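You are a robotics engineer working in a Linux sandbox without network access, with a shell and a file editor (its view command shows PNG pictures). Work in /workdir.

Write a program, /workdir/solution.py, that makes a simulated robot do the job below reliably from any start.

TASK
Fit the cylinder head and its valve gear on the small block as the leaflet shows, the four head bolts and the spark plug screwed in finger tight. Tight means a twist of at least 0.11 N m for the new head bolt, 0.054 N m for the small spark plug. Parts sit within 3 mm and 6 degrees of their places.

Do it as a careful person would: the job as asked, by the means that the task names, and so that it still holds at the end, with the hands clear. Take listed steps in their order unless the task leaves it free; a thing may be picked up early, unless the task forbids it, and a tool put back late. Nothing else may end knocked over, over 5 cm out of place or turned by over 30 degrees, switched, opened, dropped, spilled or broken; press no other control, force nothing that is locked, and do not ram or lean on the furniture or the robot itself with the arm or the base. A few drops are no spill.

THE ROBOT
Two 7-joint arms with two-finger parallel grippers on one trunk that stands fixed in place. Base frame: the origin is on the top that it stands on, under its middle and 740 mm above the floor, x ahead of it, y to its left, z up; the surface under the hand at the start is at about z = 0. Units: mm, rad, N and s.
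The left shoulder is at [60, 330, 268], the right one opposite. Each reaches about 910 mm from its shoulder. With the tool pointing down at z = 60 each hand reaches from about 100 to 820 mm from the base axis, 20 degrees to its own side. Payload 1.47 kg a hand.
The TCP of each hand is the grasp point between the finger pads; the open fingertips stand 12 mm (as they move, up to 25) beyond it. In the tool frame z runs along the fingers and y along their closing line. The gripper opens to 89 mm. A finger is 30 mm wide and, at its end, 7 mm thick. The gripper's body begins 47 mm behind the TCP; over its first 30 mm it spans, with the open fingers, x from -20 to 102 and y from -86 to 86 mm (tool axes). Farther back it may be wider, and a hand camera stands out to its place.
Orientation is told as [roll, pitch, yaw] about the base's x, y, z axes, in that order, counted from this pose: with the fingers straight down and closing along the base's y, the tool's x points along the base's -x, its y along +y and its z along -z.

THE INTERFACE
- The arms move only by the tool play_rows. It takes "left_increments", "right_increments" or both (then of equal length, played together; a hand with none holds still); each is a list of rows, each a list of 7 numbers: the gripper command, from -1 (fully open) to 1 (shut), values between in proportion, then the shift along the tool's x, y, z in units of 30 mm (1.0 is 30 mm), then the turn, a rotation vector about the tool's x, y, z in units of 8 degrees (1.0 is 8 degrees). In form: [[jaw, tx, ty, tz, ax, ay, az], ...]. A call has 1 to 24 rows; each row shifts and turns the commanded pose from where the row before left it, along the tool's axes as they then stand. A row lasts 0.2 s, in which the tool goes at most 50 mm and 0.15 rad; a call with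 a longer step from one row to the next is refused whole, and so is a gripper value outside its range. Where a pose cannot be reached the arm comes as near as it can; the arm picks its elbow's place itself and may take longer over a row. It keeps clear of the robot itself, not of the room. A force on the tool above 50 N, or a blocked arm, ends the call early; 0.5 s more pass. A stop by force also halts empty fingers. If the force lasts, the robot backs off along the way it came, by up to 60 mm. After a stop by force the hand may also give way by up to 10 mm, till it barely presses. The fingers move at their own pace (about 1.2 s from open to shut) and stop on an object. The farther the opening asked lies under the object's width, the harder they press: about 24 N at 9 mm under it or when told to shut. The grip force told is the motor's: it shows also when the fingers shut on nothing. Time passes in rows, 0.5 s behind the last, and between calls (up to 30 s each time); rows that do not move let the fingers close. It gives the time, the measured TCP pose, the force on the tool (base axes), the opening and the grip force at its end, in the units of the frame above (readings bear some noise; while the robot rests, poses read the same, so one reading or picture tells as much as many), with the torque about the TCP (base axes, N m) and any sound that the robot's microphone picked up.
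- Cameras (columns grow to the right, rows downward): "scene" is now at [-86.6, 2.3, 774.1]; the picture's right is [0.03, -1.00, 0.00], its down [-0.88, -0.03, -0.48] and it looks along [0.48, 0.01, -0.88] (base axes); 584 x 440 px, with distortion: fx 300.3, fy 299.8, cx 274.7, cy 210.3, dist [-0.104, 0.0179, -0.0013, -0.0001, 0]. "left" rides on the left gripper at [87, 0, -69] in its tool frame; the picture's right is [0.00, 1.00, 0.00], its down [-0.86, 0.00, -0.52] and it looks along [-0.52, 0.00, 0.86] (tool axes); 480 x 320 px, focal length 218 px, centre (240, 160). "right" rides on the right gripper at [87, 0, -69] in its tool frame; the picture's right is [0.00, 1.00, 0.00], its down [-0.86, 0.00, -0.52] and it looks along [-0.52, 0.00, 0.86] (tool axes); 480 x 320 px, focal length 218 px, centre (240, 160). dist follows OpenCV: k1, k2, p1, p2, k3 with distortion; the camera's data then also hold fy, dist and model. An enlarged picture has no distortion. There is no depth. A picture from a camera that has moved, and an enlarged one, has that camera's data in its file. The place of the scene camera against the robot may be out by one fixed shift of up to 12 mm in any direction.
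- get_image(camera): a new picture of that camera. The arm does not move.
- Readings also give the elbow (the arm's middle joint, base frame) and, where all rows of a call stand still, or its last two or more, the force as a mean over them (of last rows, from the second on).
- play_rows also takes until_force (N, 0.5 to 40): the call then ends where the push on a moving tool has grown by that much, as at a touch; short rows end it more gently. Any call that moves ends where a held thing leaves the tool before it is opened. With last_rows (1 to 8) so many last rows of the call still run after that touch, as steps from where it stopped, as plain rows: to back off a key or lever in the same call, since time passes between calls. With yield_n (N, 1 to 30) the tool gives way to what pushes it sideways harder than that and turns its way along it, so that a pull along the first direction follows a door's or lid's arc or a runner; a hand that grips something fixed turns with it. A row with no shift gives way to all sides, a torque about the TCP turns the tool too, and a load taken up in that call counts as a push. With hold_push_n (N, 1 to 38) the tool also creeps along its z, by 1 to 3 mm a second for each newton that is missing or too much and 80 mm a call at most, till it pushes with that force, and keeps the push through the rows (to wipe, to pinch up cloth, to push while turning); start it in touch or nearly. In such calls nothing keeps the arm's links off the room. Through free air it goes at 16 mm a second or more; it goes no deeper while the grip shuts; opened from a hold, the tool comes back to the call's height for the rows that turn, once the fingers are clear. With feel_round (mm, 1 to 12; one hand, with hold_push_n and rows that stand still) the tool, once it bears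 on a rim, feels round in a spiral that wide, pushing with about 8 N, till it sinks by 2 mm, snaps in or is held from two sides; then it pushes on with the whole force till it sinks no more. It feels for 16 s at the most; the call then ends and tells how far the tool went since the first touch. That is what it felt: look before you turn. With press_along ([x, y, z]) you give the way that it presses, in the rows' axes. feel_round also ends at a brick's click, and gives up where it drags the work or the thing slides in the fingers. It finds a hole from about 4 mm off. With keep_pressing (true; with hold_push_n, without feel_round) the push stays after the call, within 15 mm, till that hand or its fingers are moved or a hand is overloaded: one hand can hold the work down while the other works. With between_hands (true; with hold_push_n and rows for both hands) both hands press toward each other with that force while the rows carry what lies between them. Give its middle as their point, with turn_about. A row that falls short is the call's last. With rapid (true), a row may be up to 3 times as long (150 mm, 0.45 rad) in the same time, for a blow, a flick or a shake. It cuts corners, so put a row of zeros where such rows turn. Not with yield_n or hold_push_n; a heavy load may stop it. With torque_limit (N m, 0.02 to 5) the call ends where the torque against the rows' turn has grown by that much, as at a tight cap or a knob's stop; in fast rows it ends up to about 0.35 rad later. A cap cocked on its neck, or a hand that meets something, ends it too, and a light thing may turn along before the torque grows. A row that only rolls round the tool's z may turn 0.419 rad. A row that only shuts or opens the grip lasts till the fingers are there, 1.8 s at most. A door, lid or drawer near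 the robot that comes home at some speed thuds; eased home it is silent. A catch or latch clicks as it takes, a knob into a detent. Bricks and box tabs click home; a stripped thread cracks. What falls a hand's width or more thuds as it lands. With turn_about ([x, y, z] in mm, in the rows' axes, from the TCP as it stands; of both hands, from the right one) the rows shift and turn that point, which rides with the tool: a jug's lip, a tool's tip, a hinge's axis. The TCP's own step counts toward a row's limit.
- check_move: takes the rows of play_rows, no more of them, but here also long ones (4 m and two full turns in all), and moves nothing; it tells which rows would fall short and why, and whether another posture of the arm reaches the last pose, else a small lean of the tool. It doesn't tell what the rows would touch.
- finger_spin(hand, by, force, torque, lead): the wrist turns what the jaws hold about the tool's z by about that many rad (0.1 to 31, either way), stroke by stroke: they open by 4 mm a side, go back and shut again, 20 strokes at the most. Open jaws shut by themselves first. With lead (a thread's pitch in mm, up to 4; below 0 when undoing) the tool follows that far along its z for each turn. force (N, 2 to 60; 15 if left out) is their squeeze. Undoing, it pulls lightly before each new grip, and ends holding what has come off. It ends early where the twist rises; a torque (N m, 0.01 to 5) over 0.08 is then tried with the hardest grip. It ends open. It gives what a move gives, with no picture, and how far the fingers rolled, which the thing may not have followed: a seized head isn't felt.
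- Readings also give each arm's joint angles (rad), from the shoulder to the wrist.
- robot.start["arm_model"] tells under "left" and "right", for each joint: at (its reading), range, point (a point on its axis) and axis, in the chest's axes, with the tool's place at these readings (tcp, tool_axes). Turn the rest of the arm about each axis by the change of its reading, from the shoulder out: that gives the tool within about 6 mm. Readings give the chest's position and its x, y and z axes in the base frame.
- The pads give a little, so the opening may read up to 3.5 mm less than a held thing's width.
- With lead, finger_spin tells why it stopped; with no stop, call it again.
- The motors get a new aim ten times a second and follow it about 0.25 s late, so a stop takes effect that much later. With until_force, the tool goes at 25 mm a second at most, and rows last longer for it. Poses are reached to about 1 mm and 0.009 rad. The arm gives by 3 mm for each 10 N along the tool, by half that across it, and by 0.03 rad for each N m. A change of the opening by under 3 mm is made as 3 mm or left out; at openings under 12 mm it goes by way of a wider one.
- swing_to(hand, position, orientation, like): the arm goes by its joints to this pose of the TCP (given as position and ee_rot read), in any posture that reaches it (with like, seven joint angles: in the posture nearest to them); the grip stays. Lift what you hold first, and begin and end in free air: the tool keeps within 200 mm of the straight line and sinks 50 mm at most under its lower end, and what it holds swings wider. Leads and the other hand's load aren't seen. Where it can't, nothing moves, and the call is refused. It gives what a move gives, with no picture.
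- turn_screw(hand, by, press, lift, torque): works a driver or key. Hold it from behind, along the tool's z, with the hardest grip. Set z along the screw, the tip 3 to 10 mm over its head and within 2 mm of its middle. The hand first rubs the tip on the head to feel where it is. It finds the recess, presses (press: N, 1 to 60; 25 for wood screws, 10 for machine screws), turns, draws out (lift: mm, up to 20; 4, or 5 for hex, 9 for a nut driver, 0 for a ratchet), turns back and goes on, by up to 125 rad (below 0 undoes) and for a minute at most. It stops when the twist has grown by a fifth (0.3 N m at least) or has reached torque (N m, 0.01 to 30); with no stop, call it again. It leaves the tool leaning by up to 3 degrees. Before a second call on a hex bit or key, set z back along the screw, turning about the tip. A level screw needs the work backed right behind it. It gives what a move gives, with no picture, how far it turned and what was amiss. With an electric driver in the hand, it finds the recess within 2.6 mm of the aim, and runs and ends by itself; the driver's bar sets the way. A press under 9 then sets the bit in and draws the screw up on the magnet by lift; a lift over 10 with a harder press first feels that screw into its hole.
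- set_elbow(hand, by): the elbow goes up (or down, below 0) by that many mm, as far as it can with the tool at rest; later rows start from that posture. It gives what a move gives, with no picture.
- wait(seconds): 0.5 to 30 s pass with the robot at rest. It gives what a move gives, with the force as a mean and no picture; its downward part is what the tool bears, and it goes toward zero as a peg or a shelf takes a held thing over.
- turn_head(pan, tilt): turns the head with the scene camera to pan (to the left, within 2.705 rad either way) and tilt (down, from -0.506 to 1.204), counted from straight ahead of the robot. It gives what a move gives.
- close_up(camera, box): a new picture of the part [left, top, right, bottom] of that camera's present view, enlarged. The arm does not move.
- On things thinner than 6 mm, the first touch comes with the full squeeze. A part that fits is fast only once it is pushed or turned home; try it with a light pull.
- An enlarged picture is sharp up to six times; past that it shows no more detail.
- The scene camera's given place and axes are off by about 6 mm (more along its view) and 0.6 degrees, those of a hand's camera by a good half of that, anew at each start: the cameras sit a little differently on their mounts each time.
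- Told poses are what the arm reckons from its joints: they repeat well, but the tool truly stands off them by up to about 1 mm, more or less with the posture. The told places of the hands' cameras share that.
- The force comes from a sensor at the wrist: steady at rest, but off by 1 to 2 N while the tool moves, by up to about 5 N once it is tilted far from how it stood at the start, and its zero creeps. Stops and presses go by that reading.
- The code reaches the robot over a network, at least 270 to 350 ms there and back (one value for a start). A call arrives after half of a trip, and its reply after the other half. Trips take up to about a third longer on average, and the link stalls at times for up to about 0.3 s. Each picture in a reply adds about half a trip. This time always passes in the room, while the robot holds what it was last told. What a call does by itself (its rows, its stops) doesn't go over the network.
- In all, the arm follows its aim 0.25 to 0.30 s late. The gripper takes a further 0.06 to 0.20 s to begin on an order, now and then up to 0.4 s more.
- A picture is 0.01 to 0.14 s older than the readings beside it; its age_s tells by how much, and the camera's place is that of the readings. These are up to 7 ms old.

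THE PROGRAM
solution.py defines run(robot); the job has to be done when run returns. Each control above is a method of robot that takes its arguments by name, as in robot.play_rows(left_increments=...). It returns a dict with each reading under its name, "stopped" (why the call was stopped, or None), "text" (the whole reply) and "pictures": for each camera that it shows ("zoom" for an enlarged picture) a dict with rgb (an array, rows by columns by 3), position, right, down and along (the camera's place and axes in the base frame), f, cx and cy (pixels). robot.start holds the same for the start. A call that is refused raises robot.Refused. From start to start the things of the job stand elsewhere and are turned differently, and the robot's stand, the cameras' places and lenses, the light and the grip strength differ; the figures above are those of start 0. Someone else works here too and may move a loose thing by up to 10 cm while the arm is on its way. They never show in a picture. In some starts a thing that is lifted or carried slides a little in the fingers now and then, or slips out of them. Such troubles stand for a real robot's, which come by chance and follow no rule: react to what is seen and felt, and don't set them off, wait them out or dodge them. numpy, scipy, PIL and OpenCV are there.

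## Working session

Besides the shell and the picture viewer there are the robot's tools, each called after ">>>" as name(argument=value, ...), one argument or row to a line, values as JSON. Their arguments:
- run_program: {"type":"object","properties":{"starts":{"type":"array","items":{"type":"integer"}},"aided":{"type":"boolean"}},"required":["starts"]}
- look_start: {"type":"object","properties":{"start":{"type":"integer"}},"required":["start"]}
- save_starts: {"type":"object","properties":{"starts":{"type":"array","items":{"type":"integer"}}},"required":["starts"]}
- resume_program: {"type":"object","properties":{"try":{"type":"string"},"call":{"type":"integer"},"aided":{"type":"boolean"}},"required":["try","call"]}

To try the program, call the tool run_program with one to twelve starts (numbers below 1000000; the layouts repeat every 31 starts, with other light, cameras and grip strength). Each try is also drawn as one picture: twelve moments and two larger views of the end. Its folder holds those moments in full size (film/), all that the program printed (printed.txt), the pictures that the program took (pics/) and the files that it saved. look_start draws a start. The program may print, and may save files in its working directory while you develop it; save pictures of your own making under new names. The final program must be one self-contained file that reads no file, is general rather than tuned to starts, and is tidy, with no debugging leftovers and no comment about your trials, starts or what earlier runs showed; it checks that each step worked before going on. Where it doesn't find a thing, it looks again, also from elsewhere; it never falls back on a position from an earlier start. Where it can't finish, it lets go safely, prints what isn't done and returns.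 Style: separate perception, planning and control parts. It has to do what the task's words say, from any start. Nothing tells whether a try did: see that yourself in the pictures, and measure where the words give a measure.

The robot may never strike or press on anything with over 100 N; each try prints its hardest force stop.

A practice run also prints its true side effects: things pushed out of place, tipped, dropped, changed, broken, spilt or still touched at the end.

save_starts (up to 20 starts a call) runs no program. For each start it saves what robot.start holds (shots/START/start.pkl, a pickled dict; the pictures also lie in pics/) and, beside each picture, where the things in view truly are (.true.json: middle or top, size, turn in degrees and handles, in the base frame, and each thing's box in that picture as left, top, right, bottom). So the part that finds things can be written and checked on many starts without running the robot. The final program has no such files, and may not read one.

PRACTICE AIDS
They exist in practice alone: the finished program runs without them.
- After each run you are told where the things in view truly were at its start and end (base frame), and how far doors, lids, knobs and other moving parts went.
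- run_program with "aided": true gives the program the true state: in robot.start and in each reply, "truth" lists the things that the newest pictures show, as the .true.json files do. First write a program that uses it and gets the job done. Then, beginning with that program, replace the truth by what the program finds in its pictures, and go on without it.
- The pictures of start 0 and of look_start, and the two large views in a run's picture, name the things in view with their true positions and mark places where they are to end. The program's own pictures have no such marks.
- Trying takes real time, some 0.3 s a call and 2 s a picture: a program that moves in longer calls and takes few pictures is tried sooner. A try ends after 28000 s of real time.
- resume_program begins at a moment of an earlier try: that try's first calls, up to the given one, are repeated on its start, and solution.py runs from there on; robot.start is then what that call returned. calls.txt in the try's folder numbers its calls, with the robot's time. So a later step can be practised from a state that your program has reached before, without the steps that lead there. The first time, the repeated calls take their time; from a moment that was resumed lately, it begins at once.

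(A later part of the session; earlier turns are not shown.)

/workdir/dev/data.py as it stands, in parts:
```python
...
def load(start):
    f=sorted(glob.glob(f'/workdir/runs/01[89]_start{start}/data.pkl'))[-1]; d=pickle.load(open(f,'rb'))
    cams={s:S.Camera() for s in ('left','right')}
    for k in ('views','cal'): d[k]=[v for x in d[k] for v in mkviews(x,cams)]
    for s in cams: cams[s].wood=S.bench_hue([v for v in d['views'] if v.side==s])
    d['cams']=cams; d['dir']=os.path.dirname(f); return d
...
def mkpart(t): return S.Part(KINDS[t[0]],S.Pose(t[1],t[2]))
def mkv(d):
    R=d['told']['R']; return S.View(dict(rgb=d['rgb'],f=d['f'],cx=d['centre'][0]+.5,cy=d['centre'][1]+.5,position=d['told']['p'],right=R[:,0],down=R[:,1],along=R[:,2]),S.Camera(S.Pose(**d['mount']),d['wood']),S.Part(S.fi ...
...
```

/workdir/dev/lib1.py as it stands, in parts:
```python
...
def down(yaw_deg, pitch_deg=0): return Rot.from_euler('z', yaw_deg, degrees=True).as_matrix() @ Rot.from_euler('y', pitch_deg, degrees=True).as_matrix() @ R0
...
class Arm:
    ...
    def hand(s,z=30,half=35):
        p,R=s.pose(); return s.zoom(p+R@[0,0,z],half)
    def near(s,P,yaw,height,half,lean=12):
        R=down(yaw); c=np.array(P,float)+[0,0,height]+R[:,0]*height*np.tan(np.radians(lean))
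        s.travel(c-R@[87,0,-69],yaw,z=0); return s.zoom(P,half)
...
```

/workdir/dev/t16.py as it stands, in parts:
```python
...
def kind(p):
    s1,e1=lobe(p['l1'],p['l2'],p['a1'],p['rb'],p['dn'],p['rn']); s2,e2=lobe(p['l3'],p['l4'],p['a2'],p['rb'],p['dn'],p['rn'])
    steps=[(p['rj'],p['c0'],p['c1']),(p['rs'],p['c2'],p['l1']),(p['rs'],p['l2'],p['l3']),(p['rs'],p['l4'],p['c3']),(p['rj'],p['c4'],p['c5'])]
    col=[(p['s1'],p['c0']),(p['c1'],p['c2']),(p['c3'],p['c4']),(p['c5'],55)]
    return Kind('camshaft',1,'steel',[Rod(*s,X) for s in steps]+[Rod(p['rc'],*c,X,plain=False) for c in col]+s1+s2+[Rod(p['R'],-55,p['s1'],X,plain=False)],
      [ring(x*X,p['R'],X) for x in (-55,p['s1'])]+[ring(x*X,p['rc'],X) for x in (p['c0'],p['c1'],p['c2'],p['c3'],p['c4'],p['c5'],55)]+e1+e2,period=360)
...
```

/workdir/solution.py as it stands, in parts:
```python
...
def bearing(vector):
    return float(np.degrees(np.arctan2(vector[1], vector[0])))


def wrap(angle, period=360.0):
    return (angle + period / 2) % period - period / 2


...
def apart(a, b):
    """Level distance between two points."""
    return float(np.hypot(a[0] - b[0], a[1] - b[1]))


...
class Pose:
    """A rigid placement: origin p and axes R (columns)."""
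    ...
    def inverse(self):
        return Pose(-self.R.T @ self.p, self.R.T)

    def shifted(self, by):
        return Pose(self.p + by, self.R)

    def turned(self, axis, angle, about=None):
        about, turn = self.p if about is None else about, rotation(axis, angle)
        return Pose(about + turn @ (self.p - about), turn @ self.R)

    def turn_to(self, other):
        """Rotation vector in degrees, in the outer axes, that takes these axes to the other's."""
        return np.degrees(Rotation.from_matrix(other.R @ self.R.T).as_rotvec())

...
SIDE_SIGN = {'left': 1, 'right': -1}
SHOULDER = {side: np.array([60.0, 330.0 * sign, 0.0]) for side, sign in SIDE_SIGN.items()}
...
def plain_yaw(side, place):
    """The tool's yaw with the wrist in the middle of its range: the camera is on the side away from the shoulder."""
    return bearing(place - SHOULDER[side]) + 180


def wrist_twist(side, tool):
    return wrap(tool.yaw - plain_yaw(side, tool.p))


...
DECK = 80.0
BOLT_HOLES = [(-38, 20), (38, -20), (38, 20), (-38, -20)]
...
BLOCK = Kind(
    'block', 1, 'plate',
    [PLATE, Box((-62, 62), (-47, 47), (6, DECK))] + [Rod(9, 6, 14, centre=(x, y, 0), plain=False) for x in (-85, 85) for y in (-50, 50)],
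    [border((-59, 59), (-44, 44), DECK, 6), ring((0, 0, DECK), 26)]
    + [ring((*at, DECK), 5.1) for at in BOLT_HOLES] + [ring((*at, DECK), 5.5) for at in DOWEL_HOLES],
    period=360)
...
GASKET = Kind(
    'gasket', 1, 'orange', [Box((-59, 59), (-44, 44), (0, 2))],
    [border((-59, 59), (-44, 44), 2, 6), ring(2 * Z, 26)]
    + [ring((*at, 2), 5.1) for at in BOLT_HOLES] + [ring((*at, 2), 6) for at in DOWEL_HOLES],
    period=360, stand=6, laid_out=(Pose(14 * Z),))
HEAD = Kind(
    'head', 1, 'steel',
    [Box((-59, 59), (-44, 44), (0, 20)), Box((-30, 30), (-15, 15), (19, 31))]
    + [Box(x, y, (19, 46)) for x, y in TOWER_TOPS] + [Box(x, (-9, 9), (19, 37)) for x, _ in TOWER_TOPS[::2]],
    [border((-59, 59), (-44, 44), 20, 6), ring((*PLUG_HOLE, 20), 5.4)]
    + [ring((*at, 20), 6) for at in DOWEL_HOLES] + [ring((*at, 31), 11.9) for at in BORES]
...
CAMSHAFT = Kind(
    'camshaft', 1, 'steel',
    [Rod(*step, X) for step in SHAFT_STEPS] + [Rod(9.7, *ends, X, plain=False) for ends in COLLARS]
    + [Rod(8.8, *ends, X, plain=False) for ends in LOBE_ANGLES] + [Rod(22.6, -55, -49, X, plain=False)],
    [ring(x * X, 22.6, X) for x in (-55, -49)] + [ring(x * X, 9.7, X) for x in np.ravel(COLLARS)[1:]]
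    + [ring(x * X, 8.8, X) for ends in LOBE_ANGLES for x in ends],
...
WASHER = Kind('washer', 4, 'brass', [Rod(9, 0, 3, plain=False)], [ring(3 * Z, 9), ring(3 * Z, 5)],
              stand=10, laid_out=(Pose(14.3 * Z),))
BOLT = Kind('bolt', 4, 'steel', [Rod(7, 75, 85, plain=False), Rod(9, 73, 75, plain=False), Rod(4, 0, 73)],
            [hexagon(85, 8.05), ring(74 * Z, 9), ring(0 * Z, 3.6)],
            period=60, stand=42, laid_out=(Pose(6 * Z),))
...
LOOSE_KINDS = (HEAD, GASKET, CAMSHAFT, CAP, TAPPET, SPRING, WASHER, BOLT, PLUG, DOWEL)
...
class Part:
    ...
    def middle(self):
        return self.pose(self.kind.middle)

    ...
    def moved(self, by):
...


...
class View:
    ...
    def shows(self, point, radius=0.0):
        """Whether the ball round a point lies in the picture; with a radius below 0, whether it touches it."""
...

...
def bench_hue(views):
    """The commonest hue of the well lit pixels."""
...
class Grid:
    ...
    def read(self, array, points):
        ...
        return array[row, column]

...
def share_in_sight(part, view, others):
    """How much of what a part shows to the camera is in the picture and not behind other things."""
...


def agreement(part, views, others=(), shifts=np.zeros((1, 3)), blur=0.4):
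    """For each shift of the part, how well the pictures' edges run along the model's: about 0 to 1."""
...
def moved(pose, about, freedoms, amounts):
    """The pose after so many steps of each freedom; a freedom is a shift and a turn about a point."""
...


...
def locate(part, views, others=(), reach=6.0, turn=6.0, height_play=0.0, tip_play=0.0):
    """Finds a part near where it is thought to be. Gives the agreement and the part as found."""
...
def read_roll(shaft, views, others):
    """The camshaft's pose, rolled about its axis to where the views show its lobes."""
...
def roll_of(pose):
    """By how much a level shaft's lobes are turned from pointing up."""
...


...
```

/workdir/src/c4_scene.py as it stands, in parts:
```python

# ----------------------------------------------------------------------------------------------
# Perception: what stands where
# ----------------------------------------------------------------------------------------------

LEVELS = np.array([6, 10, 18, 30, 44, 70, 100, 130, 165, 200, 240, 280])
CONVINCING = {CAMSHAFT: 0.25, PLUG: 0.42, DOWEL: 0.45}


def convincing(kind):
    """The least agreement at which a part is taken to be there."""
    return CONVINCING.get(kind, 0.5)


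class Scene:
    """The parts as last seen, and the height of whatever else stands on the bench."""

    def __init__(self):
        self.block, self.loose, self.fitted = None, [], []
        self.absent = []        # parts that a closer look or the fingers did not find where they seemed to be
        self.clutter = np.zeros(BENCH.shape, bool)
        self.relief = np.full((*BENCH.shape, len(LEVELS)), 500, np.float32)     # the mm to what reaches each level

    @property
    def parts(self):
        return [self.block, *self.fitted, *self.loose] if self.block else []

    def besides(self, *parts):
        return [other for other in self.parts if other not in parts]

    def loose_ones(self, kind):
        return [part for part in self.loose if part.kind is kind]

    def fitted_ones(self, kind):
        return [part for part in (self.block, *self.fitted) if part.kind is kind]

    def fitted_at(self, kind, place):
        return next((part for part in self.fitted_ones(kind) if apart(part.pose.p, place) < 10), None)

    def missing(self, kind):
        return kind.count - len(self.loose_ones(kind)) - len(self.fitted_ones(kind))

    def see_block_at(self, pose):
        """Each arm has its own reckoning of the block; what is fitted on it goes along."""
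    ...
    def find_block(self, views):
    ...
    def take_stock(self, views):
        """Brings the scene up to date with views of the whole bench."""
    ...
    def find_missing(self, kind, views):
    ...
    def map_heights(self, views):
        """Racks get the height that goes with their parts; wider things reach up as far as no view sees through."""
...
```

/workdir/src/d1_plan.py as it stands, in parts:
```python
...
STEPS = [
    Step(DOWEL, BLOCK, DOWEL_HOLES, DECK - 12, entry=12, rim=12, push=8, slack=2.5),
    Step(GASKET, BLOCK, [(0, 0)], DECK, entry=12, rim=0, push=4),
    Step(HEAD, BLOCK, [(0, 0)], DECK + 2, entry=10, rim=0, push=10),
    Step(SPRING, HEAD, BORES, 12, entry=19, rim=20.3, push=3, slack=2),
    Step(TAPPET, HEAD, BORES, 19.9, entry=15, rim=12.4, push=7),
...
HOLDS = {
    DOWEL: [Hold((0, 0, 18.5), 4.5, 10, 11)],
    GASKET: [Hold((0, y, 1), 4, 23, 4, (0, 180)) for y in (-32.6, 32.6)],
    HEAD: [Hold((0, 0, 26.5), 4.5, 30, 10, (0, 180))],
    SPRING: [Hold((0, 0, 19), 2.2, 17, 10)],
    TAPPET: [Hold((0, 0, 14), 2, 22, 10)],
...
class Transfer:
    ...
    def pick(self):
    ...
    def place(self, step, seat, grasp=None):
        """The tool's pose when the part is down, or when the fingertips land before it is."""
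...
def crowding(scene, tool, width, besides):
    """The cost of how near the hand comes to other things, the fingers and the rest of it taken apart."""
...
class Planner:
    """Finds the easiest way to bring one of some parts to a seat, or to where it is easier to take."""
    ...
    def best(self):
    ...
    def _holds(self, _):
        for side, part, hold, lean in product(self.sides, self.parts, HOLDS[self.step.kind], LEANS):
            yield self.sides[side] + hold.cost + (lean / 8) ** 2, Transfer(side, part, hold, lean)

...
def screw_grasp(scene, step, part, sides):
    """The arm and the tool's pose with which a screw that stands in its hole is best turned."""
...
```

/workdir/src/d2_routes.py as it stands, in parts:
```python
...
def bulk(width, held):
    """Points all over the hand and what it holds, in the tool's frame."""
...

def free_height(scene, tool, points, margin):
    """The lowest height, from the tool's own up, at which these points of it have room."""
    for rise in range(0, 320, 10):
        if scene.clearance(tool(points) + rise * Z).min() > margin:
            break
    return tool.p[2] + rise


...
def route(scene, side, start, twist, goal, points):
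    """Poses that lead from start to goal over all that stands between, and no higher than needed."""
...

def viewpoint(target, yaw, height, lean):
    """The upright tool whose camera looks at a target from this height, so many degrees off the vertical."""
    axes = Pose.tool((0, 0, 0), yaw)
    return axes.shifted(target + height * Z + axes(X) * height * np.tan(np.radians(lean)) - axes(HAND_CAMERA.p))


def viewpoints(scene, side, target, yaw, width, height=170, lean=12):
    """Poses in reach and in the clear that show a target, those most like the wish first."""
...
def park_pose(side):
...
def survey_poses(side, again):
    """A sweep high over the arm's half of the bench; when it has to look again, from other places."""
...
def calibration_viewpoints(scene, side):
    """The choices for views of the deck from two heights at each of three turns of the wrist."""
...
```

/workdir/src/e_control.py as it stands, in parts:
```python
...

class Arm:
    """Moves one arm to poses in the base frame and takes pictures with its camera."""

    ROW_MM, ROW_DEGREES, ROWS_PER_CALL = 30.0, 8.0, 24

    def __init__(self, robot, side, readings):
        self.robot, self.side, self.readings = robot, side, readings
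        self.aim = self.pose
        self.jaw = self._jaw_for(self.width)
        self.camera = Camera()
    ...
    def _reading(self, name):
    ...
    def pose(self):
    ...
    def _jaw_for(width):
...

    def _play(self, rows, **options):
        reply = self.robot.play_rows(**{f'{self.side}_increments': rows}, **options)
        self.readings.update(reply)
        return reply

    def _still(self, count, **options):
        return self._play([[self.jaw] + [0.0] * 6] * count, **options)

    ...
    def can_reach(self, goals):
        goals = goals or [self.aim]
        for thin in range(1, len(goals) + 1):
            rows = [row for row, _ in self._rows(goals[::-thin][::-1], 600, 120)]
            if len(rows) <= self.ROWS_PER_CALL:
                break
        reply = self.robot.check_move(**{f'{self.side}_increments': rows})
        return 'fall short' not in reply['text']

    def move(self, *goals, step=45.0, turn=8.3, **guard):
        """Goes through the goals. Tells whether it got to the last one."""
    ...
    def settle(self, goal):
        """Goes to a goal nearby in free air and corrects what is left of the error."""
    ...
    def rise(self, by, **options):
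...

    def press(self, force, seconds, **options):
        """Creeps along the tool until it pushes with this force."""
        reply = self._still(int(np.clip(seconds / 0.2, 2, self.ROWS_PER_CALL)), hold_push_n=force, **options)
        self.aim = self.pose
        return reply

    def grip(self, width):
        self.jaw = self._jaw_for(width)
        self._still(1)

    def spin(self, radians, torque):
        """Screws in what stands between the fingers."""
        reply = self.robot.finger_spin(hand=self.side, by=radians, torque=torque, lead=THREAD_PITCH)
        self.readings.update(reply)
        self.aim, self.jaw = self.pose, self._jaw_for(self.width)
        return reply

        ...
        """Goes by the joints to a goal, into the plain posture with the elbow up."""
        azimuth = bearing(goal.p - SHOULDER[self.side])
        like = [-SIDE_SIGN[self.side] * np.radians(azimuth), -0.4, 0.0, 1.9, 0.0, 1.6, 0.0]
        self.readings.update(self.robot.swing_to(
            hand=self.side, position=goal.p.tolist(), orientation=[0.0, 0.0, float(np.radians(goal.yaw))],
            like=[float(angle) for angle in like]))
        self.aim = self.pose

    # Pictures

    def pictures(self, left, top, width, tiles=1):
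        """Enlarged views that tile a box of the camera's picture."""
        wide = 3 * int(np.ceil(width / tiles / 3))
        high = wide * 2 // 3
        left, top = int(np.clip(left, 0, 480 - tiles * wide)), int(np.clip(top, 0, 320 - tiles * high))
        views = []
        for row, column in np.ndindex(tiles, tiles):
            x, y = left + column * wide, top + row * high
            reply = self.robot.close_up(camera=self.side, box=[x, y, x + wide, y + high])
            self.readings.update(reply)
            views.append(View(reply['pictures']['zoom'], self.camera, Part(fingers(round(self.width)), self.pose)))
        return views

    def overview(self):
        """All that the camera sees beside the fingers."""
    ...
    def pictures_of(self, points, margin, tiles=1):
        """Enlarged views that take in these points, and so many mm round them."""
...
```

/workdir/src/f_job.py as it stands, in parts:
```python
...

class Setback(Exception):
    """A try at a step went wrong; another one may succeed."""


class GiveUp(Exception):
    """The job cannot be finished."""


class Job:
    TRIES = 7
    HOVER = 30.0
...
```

```bash
cd /workdir; python3 - <<'E'
p='src/d1_plan.py'; s=open(p).read()
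s=s.replace("hold.cost + (lean / 8) ** 2,","hold.cost + 14 * (lean != 0) + (lean / 8) ** 2,")
open(p,'w').write(s)

p='src/e_control.py'; s=open(p).read()
s=s.replace('''class Arm:
''','''class Setback(Exception):
    """A try at something went wrong; another one may succeed. `tool` is a pose that did not work."""

    def __init__(self, what, tool=None):
        super().__init__(what)
        self.tool = tool


class Arm:
''')
s=s.replace('''    @property
    def force(self):
        return np.array(self._reading('force'), float)

''','')
a=s.index("    def _play("); b=s.index("    def _still(")
s=s[:a]+'''    def _call(self, control, **arguments):
        try:
            reply = getattr(self.robot, control)(**arguments)
        except self.robot.Refused as refusal:
            raise Setback(f'{control} was refused: {refusal}') from refusal
        self.readings.update(reply)
        return reply

    def _play(self, rows, **options):
        return self._call('play_rows', **{f'{self.side}_increments': rows}, **options)

'''+s[b:]
s=s.replace('''        reply = self.robot.check_move(**{f'{self.side}_increments': rows})
        return 'fall short' not in reply['text']
''','''        return 'fall short' not in self._call('check_move', **{f'{self.side}_increments': rows})['text']
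''')
a=s.index("    def press("); b=s.index("    def grip(")
s=s[:a]+'''    def press(self, force, seconds, **options):
        """Creeps straight down until the tool pushes with this force, and more where a lean blurs its feel."""
        if self.aim.tilt > 2:
            options['press_along'] = (-self.aim.R[2]).round(3).tolist()
        self._still(int(np.clip(seconds / 0.2, 2, self.ROWS_PER_CALL)), hold_push_n=force + self.aim.tilt // 12, **options)
        self.aim = self.pose

'''+s[b:]
a=s.index("    def spin("); b=s.index("    # Pictures")
s=s[:a]+'''    def spin(self, radians, thread):
        """Screws what stands between the fingers in or, below 0, out. Tells why it stopped, if it did."""
        reply = self._call('finger_spin', hand=self.side, by=radians, torque=thread.torque,
                           lead=float(np.sign(radians) * thread.pitch))
        self.aim, self.jaw = self.pose, self._jaw_for(self.width)
        return reply['stopped']

    def swing(self, goal):
        """Goes by the joints to an upright goal, into the plain posture with the elbow up."""
        azimuth = float(np.radians(bearing(goal.p - SHOULDER[self.side])))
        self._call('swing_to', hand=self.side, position=goal.p.tolist(), orientation=[0.0, 0.0, float(np.radians(goal.yaw))],
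                   like=[-SIDE_SIGN[self.side] * azimuth, -0.4, 0.0, 1.9, 0.0, 1.6, 0.0])
        self.aim = self.pose

'''+s[b:]
s=s.replace('''            reply = self.robot.close_up(camera=self.side, box=[x, y, x + wide, y + high])
            self.readings.update(reply)
''','''            reply = self._call('close_up', camera=self.side, box=[x, y, x + wide, y + high])
''')
s+='''

class Hands:
    """Takes one arm at a time about the bench while the other is parked, and handles parts with it."""

    HOVER = 30.0

    def __init__(self, robot, scene):
        readings = dict(robot.start)
        self.arms = {side: Arm(robot, side, readings) for side in SIDE_SIGN}
        self.scene = scene
        self.blocks = {}        # the block's pose as each arm reckons it, once its camera is calibrated
        self.arm = None         # the arm that is out
        self.held = None        # the part in its hand, in the tool's frame
        self.held_width = 0.0

    # Getting about

    def path(self, goal):
        arm = self.arm
        return route(self.scene, arm.side, arm.aim, arm.twist, goal, bulk(arm.width, self.held))

    def visit(self, tools):
        """Goes to the first of these poses that the arm can get to. Tells whether there was one."""
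        paths = (self.path(tool) for tool in islice(tools, 10))
        return any(self.arm.can_reach(path) and self.arm.move(*path) for path in paths)

    def travel(self, goal):
        for _ in range(2):
            arrived = self.arm.move(*self.path(goal))
            self.check_hold()
            if arrived:
                return
            self.arm.rise(50)
        raise Setback(f'the {self.arm.side} arm did not get through', goal)

    def fold(self, arm):
        """Parks an arm by its joints, from high over the bench."""
        arm.move(Pose((min(arm.aim.p[0], 380), arm.aim.p[1], 400), arm.aim.R))
        arm.swing(park_pose(arm.side))

    def park(self):
        if self.arm:
            goal = park_pose(self.arm.side)
            if self.arm.move(*self.path(goal)):
                self.arm.swing(goal)
            else:
                self.arm.rise(150)
                self.fold(self.arm)
        self.arm = None

    def use(self, side):
        if self.arm is not self.arms[side]:
            self.park()
            self.arm = self.arms[side]
        if side in self.blocks:
            self.scene.see_block_at(self.blocks[side])

    def sides(self):
        """The cost of going on with each arm that is fit for work."""
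        return {side: 8 * (self.arms[side] is not self.arm) for side in self.blocks}

    def in_turn(self):
        return sorted(self.arms, key=lambda side: self.arms[side] is not self.arm)

    # Handling

    def hover(self, tool, opening):
        self.arm.grip(opening)
        self.travel(tool.shifted(self.HOVER * Z))

    def reach_down(self, tool):
        """Lowers the open fingers from where they hover, the last bit slowly."""
        arm = self.arm
        arm.settle(tool.shifted(self.HOVER * Z))
        if arm.move(*(tool.shifted(height * Z) for height in (4, 2.7, 1.6, 0.7, 0)), step=5, until_force=6):
            arm.settle(tool)
        elif arm.pose.p[2] > tool.p[2] + 2:
            arm.rise(self.HOVER, step=12)
            raise Setback('the fingers met something', tool)

    def take(self, way):
        """Closes on a part from where the hand hovers, and lifts it."""
        arm, part = self.arm, way.part
        self.reach_down(way.pick)
        arm.grip(0)
        width = arm.width
        if abs(width - way.hold.width) > 3.5:
            self.let_go(way.opening)
            if width < 3:
                self.scene.loose.remove(part)
                self.scene.absent.append(part)
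            raise Setback(f'the fingers missed the {part.kind.name}', way.pick)
        planned, point = way.grasp.inverse(), way.hold.point
        actual = arm.pose.inverse() @ part.pose
        self.held, self.held_width = Part(part.kind, planned.shifted((actual(point) - planned(point)) * [1, 0, 1])), width
        self.scene.loose.remove(part)
        lifted = arm.rise(self.HOVER + depth_in_rack(part), step=12)
        self.check_hold()
        if not lifted:
            raise Setback(f'the {part.kind.name} did not come up', way.pick)

    def check_hold(self):
        if self.held and self.arm.width < self.held_width - 3:
            kind, self.held = self.held.kind, None
            raise Setback(f'the {kind.name} slipped out of the fingers')

    def lower(self, goal, push):
        """Presses down until the tool is at the goal or sinks no more. Gives the mm that it stays above it."""
        arm = self.arm
        for _ in range(5):
            before = arm.pose.p[2] - goal.p[2]
            arm.press(push, 1.2 + max(0, before) / 14)
            self.check_hold()
            left = arm.pose.p[2] - goal.p[2]
            if left < 0.7 or before - left < 0.4:
                break
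        return left

    def insert(self, goal, entry, push, slack):
        """Brings the held part down through its guides, feeling for them if it lands beside. Tells whether it went in."""
        self.travel(goal.shifted((entry + 4) * Z))
        self.arm.settle(goal.shifted((entry + 4) * Z))
        left = self.lower(goal, push)
        if left > slack and entry > slack:
            self.arm.press(push + 4, 2, feel_round=3)
            left = self.lower(goal, push)
        return left <= slack

    def let_go(self, opening):
        self.arm.grip(opening)
        self.held = None
        self.arm.rise(self.HOVER, step=12)

    def release(self):
        self.let_go(self.held_width + 7)

    def screw_in(self, thread):
        """Turns the screw between the fingers till it stops. Tells whether it is tight and how far the hand sank."""
        start = self.arm.pose.p[2]
        for _ in range(4):
            stopped = self.arm.spin(31, thread)
            if stopped:
                break
        return 'torque asked for' in (stopped or ''), start - self.arm.pose.p[2]
'''
open(p,'w').write(s)

p='src/d2_routes.py'; s=open(p).read()
s=s.replace('''def free_height(''','''def depth_in_rack(part):
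    return max(0.0, part.kind.stand - part.corners[:, 2].min()) if part.on_stand else 0.0


def free_height(''')
s=s.replace('''def viewpoint(target,''','''def transfer_routes(scene, way, start, twist, place, entry):
    """The poses that lead from start to a transfer's pick, and those that lead from start by there to its place."""
    above = way.pick.shifted((30 + depth_in_rack(way.part)) * Z)
    there = route(scene, way.side, start, twist, above, bulk(way.opening, None))
    laden = bulk(way.hold.width, Part(way.part.kind, way.grasp.inverse()))
    onward = route(scene, way.side, above, wrist_twist(way.side, above), place.shifted((entry + 4) * Z), laden)
    return there + [way.pick], there + onward + [place]


def viewpoint(target,''')
open(p,'w').write(s)

open('src/f_job.py','w').write('''

# ----------------------------------------------------------------------------------------------
# The job: looking
# ----------------------------------------------------------------------------------------------

class Eyes:
    """Takes the hands' cameras to where they are needed, and keeps the scene up to date."""

    def __init__(self, hands):
        self.hands, self.scene = hands, hands.scene
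        self.sweeps = 0
        self.doubted = []       # places where a view from the side did not bear out the one from above

    # The whole bench

    def sweep_bench(self):
        """Views of the whole bench, from other places than the last time."""
        hands, views = self.hands, []
        for side in hands.in_turn():
            hands.use(side)
            own = [view for tool in survey_poses(side, self.sweeps % 2) if hands.visit([tool]) for view in hands.arm.overview()]
            if own and hands.arm.camera.wood is None:
                hands.arm.camera.wood = bench_hue(own)
            views += own
        self.sweeps += 1
        return views

    def calibrate(self, side, sweep):
        hands, block = self.hands, self.scene.block
        hands.use(side)
        deck, camera = block.pose(BLOCK.edges[:, 0]), hands.arm.camera
        views = [view for tools in calibration_viewpoints(self.scene, side) if hands.visit(tools)
                 for view in hands.arm.pictures_of(deck, 12)]
        if len(views) < 5:
            views += [view for view in sweep if view.camera is camera and view.shows(deck.mean(0), 20)]
        block = calibrate(camera, views, block)
        if block:
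            hands.blocks[side] = block.pose

    def get_bearings(self):
        hands, scene, views = self.hands, self.scene, []
        for arm in hands.arms.values():
            hands.fold(arm)
        while scene.block is None and self.sweeps < 2:
            views += self.sweep_bench()
            scene.find_block(views)
        if scene.block is None:
            raise Setback('the block is not in sight')
        scene.map_heights(views)
        for side in hands.in_turn():
            self.calibrate(side, views)
        if not hands.blocks:
            raise Setback('neither camera sees the block well')
        hands.use(min(hands.blocks, key=hands.sides().get))
        scene.take_stock(views)

    def survey(self):
        self.scene.take_stock(self.sweep_bench())

    def seek(self, kind, near):
        """Looks round a place for a part that is gone. Tells whether it was found."""
        hands, scene, before = self.hands, self.scene, self.scene.loose_ones(kind)
        for turn in (0, 90):
            yaw = plain_yaw(hands.arm.side, near) + turn
            if hands.visit(viewpoints(scene, hands.arm.side, near * [1, 1, 0], yaw, hands.arm.width, 340, 20)):
                scene.find_missing(kind, hands.arm.overview())
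            found = [part for part in scene.loose_ones(kind) if part not in before]
            if found:
                if found[0].on_stand and apart(found[0].middle, near) > 12:
                    self.survey()
                return True
        return False

    # Single parts

    def look_at(self, part, yaw, lean=12, height=None):
        """Goes above a part and takes a picture of it; none where no viewpoint is in reach."""
        hands, corners = self.hands, part.corners
        top = np.array([*part.middle[:2], corners[:, 2].max()])
        tools = viewpoints(self.scene, hands.arm.side, top, yaw, hands.arm.width, height or 140 + part.kind.radius / 2, lean)
        return hands.arm.pictures_of(corners, 12) if hands.visit(tools) else []

    def sight(self, part, views, reach, trust=1.0, **plays):
        """Moves a part to where the views show it, or with less trust only part of the way. Tells whether they show it."""
        if not views:
            return False
        score, seen = locate(part, views, self.scene.besides(part), reach, 30 if part.period == 60 else 6, **plays)
        if score > convincing(part.kind):
            part.pose = part.pose.turned(part.pose.turn_to(seen.pose), trust).shifted(trust * (seen.pose.p - part.pose.p))
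        return score > convincing(part.kind)

    def study_shaft(self, shaft, views):
        """Measures the camshaft's height, slope and roll from above and from two or three more sides."""
        arm, along = self.hands.arm, bearing(shaft.pose.R[:, 0])
        lobes = arm.pictures_of(shaft.pose([(-18, 0, 0), (24, 0, 0)]), 15)
        yaws = [arm.pose.yaw + wrap(along + turn - arm.pose.yaw) for turn in (-65, 65, 180)]
        for yaw in sorted(yaws, key=lambda yaw: wrap(yaw - plain_yaw(arm.side, shaft.middle))):
            slanted = self.look_at(shaft, yaw, lean=42, height=125)
            views = views + slanted
            lobes += arm.pictures_of(shaft.pose([(-18, 0, 0), (24, 0, 0)]), 15) if slanted else []
        self.sight(shaft, views, 3, height_play=10, tip_play=3)
        shaft.pose = read_roll(shaft, lobes, self.scene.besides(shaft))

    def examine(self, way):
        """Measures a loose part from above. Gives the views."""
        part = way.part
        views = self.look_at(part, way.pick.yaw)
        if not views:
            raise Setback(f'no view of the {part.kind.name}', way.pick)
        if not self.sight(part, views, 8):
            self.scene.loose.remove(part)
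            self.seek(part.kind, part.middle)
            self.scene.absent.append(part)
            raise Setback(f'the {part.kind.name} is not where it was')
        if part.kind is CAMSHAFT:
            self.study_shaft(part, views)
        return views

    def confirm(self, part, from_above):
        """Checks, from where the hand hovers, that a part is still there and as high as it was taken to be."""
        views, others = self.hands.arm.pictures_of(part.corners, 8), self.scene.besides(part)
        if share_in_sight(part, views[0], others) < 0.4 or any(apart(part.middle, place) < 3 for place in self.doubted):
            return
        score, seen = locate(part, views, others, 2.5, 3)
        if score > 0.8 * convincing(part.kind) and apart(seen.middle, part.middle) < 2:
            return
        _, seen = locate(part, from_above + views, others, 2, 3, height_play=10)
        if min(agreement(seen, [view], others)[0] for view in from_above + views) < 0.8 * convincing(part.kind):
            self.doubted.append(part.middle)
            raise Setback(f'the {part.kind.name} has moved')
        part.pose = seen.pose

    def look_over(self, part):
        """Views a part that was just let go from the side and from above, and with it what it lies on.

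        Tells whether the part was seen.
        """
        arm, scene = self.hands.arm, self.scene
        from_side = arm.pictures_of(part.corners, 10)
        heads = scene.fitted_ones(HEAD)
        wide = self.look_at(heads[0] if heads else Part(GASKET, scene.block.pose.shifted(DECK * Z)), arm.pose.yaw, height=190)
        for other in heads + scene.bare_washers():
            if other is not part:
                self.sight(other, wide, 4, trust=0.5 if other.kind is HEAD else 1)
        from_above = arm.pictures_of(part.corners, 10) if wide and part.kind.radius < 50 else wide
        if not self.sight(part, from_above, 4) and not self.sight(part, from_above, 14):
            return False
        if part.kind is CAMSHAFT:
            self.study_shaft(part, from_above)
        elif share_in_sight(part, from_side[0], scene.besides(part)) > 0.3:
            _, seen = locate(part, from_above + from_side, scene.besides(part), 1, 2, height_play=10)
            if abs(seen.pose.p[2] - part.pose.p[2]) > 2 and agreement(seen, from_side, scene.besides(part))[0] > convincing(part.kind):
                part.pose = seen.pose
        return True


# ----------------------------------------------------------------------------------------------
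# The job: the leaflet, step by step
# ----------------------------------------------------------------------------------------------

class Job:
    TRIES = 10
    ROLL_PLAY = 3.5

    def __init__(self, robot):
        self.scene = Scene()
        self.hands = Hands(robot, self.scene)
        self.eyes = Eyes(self.hands)
        self.tight = []
        self.corrections = Counter()    # per seat, how often its part had to be taken again

    def do(self):
        self.eyes.get_bearings()
        for index, step in enumerate(STEPS):
            for _ in range(len(step.places) + 4):
                vacancies = self.vacancies(STEPS[:index + 1])
                if vacancies:
                    self.fill(*vacancies[0])
            if self.vacancies(STEPS[:index + 1]):
                raise Setback('the parts do not stay on their seats')
            for part in self.scene.fitted_ones(step.kind) if step.thread else ():
                self.tighten(step, part)

    def vacancies(self, steps):
        return [(step, place) for step in steps for place in step.places
                if not (self.scene.fitted_ones(step.base) and self.scene.fitted_at(step.kind, step.seat(self.scene, place).p))]

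    def undone(self):
        loose = [f'tighten the {part.kind.name}' for step in STEPS if step.thread
                 for part in self.scene.fitted if part.kind is step.kind and part not in self.tight]
        vacancies = self.vacancies(STEPS) if self.scene.block else [(step, place) for step in STEPS for place in step.places]
        return [f'fit the {step.kind.name}' for step, _ in vacancies] + loose

    # Fitting

    def fill(self, step, place):
        """Puts a part on one seat."""
        hands, shunned, stopovers = self.hands, [], 0
        for _ in range(self.TRIES):
            way = None
            try:
                way, views = self.prepare(step, place, shunned, stopovers)
                hands.hover(way.pick, way.opening)
                self.eyes.confirm(way.part, views)
                hands.take(way)
                if way.spot:
                    stopovers += 1
                    self.set_down(way.part, way.spot)
                elif self.seat(step, place, way):
                    return
            except Setback as setback:
                print(f'Trying again: {setback}.')
                shunned += [(hands.arm.side, setback.tool)] if setback.tool and hands.arm else []
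                if way and way.part not in self.scene.parts + self.scene.absent:
                    self.recover(way.part)
        raise Setback(f'the {step.kind.name} could not be fitted')

    def supply(self, kind):
        """The loose parts to choose from; one that lies askew on the block comes first."""
        scene = self.scene
        for _ in range(2):
            if not scene.loose_ones(kind):
                self.eyes.survey()
        if not scene.loose_ones(kind):
            scene.absent.clear()
            raise Setback(f'no {kind.name} is in sight')
        return [part for part in scene.loose_ones(kind) if part.middle[2] > DECK - 15] or scene.loose_ones(kind)

    def prepare(self, step, place, shunned, stopovers):
        """Plans a transfer that rests on a close look at its part, and that the arm says it can go."""
        hands, parts, views, seen_by = self.hands, self.supply(step.kind), [], None
        for _ in range(16):
            way = Planner(self.scene, step, step.seat(self.scene, place), parts, hands.sides(), shunned, stopovers).best()
            if way is None:
                break
            hands.use(way.side)
            if seen_by != way.side:
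                hands.arm.grip(way.opening)
                parts, views, seen_by = [way.part], self.eyes.examine(way), way.side
                continue
            goal = way.place(step, step.seat(self.scene, place))
            paths = transfer_routes(self.scene, way, hands.arm.aim, hands.arm.twist, goal, step.entry)
            refused = next((path[-1] for path in paths if not hands.arm.can_reach(path)), None)
            if refused is None:
                return way, views
            shunned.append((way.side, refused))
        hands.park()
        raise Setback(f'no way to take the {step.kind.name}')

    def set_down(self, part, pose):
        """Puts the held part on the bench or back in its rack."""
        hands = self.hands
        part.pose = pose
        hands.insert(pose @ hands.held.pose.inverse(), depth_in_rack(part) + 4, push=4, slack=8)
        hands.release()
        self.scene.loose.append(part)

    def recover(self, part):
        """After a setback on the way, puts a part back where it was taken from, or looks for it if it has fallen."""
        hands = self.hands
        with suppress(Setback):
            if hands.held:
                self.set_down(part, part.pose)
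                return
        if hands.held:
            raise Setback(f'the {part.kind.name} cannot be put back')
        self.eyes.seek(part.kind, hands.arm.pose.p)

    def seat(self, step, place, way):
        """Puts the held part on its seat and looks at it. Tells whether it lies well."""
        hands, scene, part = self.hands, self.scene, way.part
        seat = step.seat(scene, place)
        washer = scene.fitted_at(WASHER, seat.p) if step.kind is BOLT else None
        aim = seat.shifted((washer.pose.p - seat.p) * [0.5, 0.5, 0]) if washer else seat
        goal = way.place(step, aim, hands.held.pose.inverse())
        gap = (goal @ hands.held.pose).p[2] - seat.p[2]
        if not hands.insert(goal, step.entry - gap, step.push, step.slack):
            hands.arm.move(goal.shifted((step.entry + 8) * Z), step=12)
            raise Setback(f'the {step.kind.name} does not go in', goal)
        part.pose = Pose((*(hands.arm.pose @ hands.held.pose).p[:2], seat.p[2]), (seat @ way.turn).R)
        hands.release()
        scene.fitted.append(part)
        if not self.eyes.look_over(part):
            scene.fitted.remove(part)
            if self.eyes.seek(step.kind, seat.p):
                return False
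            scene.fitted.append(part)
        self.review(step, place, meant=step.kind is not CAMSHAFT or abs(roll_of(way.turn)) < 1, part=part)
        for washer in scene.bare_washers():
            if min(apart(washer.pose.p, step.seat(scene, hole).p) for hole in BOLT_HOLES) > 2.8:
                scene.loosen(washer)
        return part in scene.fitted

    def review(self, step, place, part, meant):
        """Counts a part as loose again unless it lies well on its seat; each correction makes the test milder."""
        off = step.seat(self.scene, place).inverse() @ part.pose
        faults = [apart(off.p, (0, 0)) / step.play, off.p[2] / 3, abs(roll_of(off)) / self.ROLL_PLAY]
        if max(faults) > 1 + 0.35 * self.corrections[step, place]:
            self.corrections[step, place] += meant
            self.scene.loosen(part)

    # Tightening

    def tighten(self, step, part):
        """Screws a part in until it is tight and down."""
        hands, eyes, thread = self.hands, self.eyes, step.thread
        width = HOLDS[step.kind][0].width
        for _ in range(4):
            try:
                choice = screw_grasp(self.scene, step, part, hands.sides())
                if choice is None:
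                    break
                side, tool = choice
                hands.use(side)
                hands.arm.grip(width + 8)
                eyes.sight(part, eyes.look_at(part, tool.yaw), 5)
                _, tool = screw_grasp(self.scene, step, part, {side: 0}) or choice
                hands.hover(tool, width + 8)
                hands.reach_down(tool)
                tight, sunk = hands.screw_in(thread)
                hands.arm.rise(hands.HOVER + 10, step=12)
                home = step.seat(self.scene, (0, 0)).p[2] - thread.length
                part.pose = part.pose.shifted(-np.clip(sunk, 0, max(0, part.pose.p[2] - home)) * Z)
                if tight and part.pose.p[2] > home + 2:
                    eyes.look_over(part)
                if tight and part.pose.p[2] < home + 2.5:
                    self.tight.append(part)
                    return
            except Setback as setback:
                print(f'Trying again: {setback}.')
        raise Setback(f'the {step.kind.name} could not be tightened')

    def withdraw(self):
        """Lets go of what is held, low over the bench, and parks the arm."""
        hands = self.hands
        with suppress(Setback):
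            if hands.held:
                hands.lower(hands.arm.pose.shifted(-hands.arm.pose.p[2] * Z), push=4)
                hands.release()
        with suppress(Setback):
            hands.park()


def run(robot):
    job = Job(robot)
    try:
        job.do()
    except Setback as reason:
        print(f'Stopped: {reason}. Not done: {"; ".join(job.undone())}.')
    job.withdraw()
''')
p='src/c4_scene.py'; s=open(p).read()
s=s.replace('''    def missing(self, kind):''','''    def bare_washers(self):
        """The fitted washers that no bolt holds yet."""
        return [washer for washer in self.fitted_ones(WASHER) if not self.fitted_at(BOLT, washer.pose.p)]

    def loosen(self, part):
        self.fitted.remove(part)
        self.loose.append(part)

    def missing(self, kind):''')
open(p,'w').write(s)
E
cat > dev/x_log.py <<'E'


import pickle as _pk, time as _tm, traceback as _tb, signal as _sg, os as _os, sys as _sys
_T0=_tm.time(); _out=open('log.txt','w'); _bin=open('views.pkl','wb'); _J=[None]; _N=[0,0]; _LIMIT=55*60
np.set_printoptions(precision=2,suppress=True,linewidth=200)
_NAMES={'head':'cylinder head','gasket':'head gasket','camshaft':'short camshaft','cap':'camshaft cap','bolt':'head bolt','plug':'spark plug','washer':'head washer','tappet':'tappet','spring':'valve spring','dowel':'head dowel'}
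class _Abort(BaseException): pass
def _alarm(*a): raise _Abort('watchdog')
def _arm_alarm(t):
    try: _sg.signal(_sg.SIGALRM,_alarm); _sg.alarm(t)
    except ValueError: pass
def _rd(): return _J[0].hands.arms['left'].readings
def _say(s): print(f"{_N[0]:4d} {_rd()['clock']:5.0f} {_tm.time()-_T0:4.0f} {s}",file=_out,flush=True)
def _dp(p): return (p.kind.name,p.pose.p.copy(),p.pose.R.copy())
def _true(p):
    tr=[t for t in _rd().get('truth',[]) if _NAMES.get(p.kind.name,'?') in t['name']]
    if not tr: return ''
    t=min(tr,key=lambda t:np.linalg.norm(t['centre']-p.middle)); d=t['centre']-p.middle
    return f" true{d.round(1)} t{t['tilt']}" if np.linalg.norm(d)<25 else ' true?'
def _wrap(cls,name,after):
    f=getattr(cls,name)
    def g(self,*a,**k):
        r=f(self,*a,**k); after(self,r,*a,**k); return r
    setattr(cls,name,g)
_call0=Arm._call
def _call(self,control,**k):
    if _tm.time()-_T0>_LIMIT: raise _Abort('time limit')
    _arm_alarm(900); r=_call0(self,control,**k); _arm_alarm(500); _N[0]+=1
    t=r['text']; extra=[l for l in t.split('\n') if any(w in l for w in ('sound','out of reach','fall short','felt','first touch','rolled'))]
    if r.get('stopped') or extra: _say(f"   {control} {self.side[0]} {[x for x in k if 'incre' not in x and x not in('hand','by','torque','lead')]} at{self.pose.p.round()} STOP={r.get('stopped')} | {' / '.join(extra)[:260]}")
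    return r
Arm._call=_call
def _pics(self,views,*a,**k):
    J=_J[0]; who=[]; f=_sys._getframe(2)
    while f and len(who)<6: who.append(f.f_code.co_name); f=f.f_back
    who=[w for w in who if w not in('g','pictures_of','<genexpr>','<listcomp>')]
    for v in views:
        _N[1]+=1
        _pk.dump(dict(n=_N[1],call=_N[0],who=who,side=self.side,jpg=cv2.imencode('.jpg',v.rgb,[cv2.IMWRITE_JPEG_QUALITY,96,cv2.IMWRITE_JPEG_SAMPLING_FACTOR,cv2.IMWRITE_JPEG_SAMPLING_FACTOR_444])[1],
            f=v.f,centre=v.centre,told=v.told.__dict__,mount=v.camera.mount.__dict__,wood=v.camera.wood,hand=v.hand.pose.__dict__,width=round(self.width),
            parts=[_dp(p) for p in J.scene.parts],held=J.hands.held and _dp(J.hands.held),truth=_rd().get('truth',[])),_bin)
    _bin.flush()
_wrap(Arm,'pictures',_pics)
def _held(h,what):
    if h.held:
        p=h.held.moved(h.arm.pose); h.arm.pictures_of(p.corners,6)
        _say(f"  {what} #{_N[1]} {p.kind.name} {p.middle.round(1)} w{h.arm.width:.1f} F{np.array(h.arm._reading('force')).round(1)}{_true(p)}")
_rise0=Arm.rise
def _rise(self,by,**k):
    h=_J[0].hands; lifting=_sys._getframe(1).f_code.co_name=='take'
    if lifting: _held(h,'gripped')
    r=_rise0(self,by,**k)
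    if lifting: _held(h,'lifted')
    return r
Arm.rise=_rise
_wrap(Hands,'travel',lambda h,r,goal:_held(h,'entry'))
_wrap(Hands,'lower',lambda h,r,goal,push:_say(f"  lowered left={r:.1f} aside{(h.arm.pose.p-goal.p)[:2].round(1)}"))
_wrap(Hands,'screw_in',lambda h,r,t:_say(f"  screwed {r}"))
_wrap(Eyes,'get_bearings',lambda e,r:_say(f"bearings {[(s,p.p.round(1),round(p.yaw,1)) for s,p in e.hands.blocks.items()]} missing {[(k.name,e.scene.missing(k)) for k in LOOSE_KINDS if e.scene.missing(k)]}"))
_wrap(Eyes,'survey',lambda e,r:_say(f"SURVEY missing {[(k.name,e.scene.missing(k)) for k in LOOSE_KINDS if e.scene.missing(k)]}"))
_wrap(Eyes,'seek',lambda e,r,kind,near:_say(f"SEEK {kind.name} {near.round()} {r} {[p.middle.round() for p in e.scene.loose_ones(kind)]}"))
_wrap(Eyes,'examine',lambda e,r,way:_say(f"  examined #{_N[1]} {way.part.kind.name} {way.part.middle.round(1)}{_true(way.part)}"+(f" roll{roll_of(way.part.pose):.1f}" if way.part.kind is CAMSHAFT else '')))
_wrap(Eyes,'confirm',lambda e,r,part,v:_say(f"  confirmed #{_N[1]} {part.middle.round(1)}{_true(part)}"))
_wrap(Eyes,'look_over',lambda e,r,part:r or _say(f"  NOT SEEN #{_N[1]} {part.kind.name}{_true(part)}"))
def _prep(j,r,step,place,*a):
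    w=r[0]; _say(f"way {step.kind.name} {w.side} lean{w.lean} hold{HOLDS[step.kind].index(w.hold)} tw{wrist_twist(w.side,w.pick):.0f} open{w.opening} g{w.grasp.p.round()} crowd{crowding(j.scene,w.pick,w.opening,[w.part]):.0f}"+(f" SPOT{w.spot.p}" if w.spot else f" seat tilt{w.place(step,step.seat(j.scene,place)).tilt:.0f}"))
_wrap(Job,'prepare',_prep)
def _rev(j,r,step,place,part,meant):
    off=step.seat(j.scene,place).inverse()@part.pose
    _say(f"  placed #{_N[1]} {part.kind.name} off{off.p.round(1)} roll{roll_of(off):.1f}{_true(part)} {'ok' if part in j.scene.fitted else 'AGAIN'}")
_wrap(Job,'review',_rev)
_wrap(Setback,'__init__',lambda s,r,what,tool=None:_say(f"SETBACK {what}"))
_wrap(Job,'__init__',lambda j,r,robot:_J.__setitem__(0,j))
_run=run
def run(robot):
    try: _run(robot); _say('END '+str(_J[0].undone()))
    except BaseException: print(_tb.format_exc()[-900:]); _say('CRASH '+_tb.format_exc()[-1500:])
    _arm_alarm(0)
E
cat >> dev/data.py <<'E'
def views(run):
    f=open(glob.glob(f'/workdir/runs/{run}*/views.pkl')[0],'rb'); out={}
    while True:
        try: d=pickle.load(f)
        except Exception: break
        out[d['n']]=d
    return out
def vw(d):
    v=mkv(dict(d,rgb=cv2.imdecode(d['jpg'],1))); v.parts=[mkpart(p) for p in d['parts']]; v.held=d['held'] and mkpart(d['held']); v.d=d; return v
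E
python3 dev/data.py dev/x_log.py; python3 -m pyflakes solution.py 2>&1 | head; python3 -c "
import ast;ast.parse(open('solution.py').read())"; grep -n "reliefs\|fitted_one(\|\.views" src/*.py
```

```text
python3.13: No module named pyflakes
```

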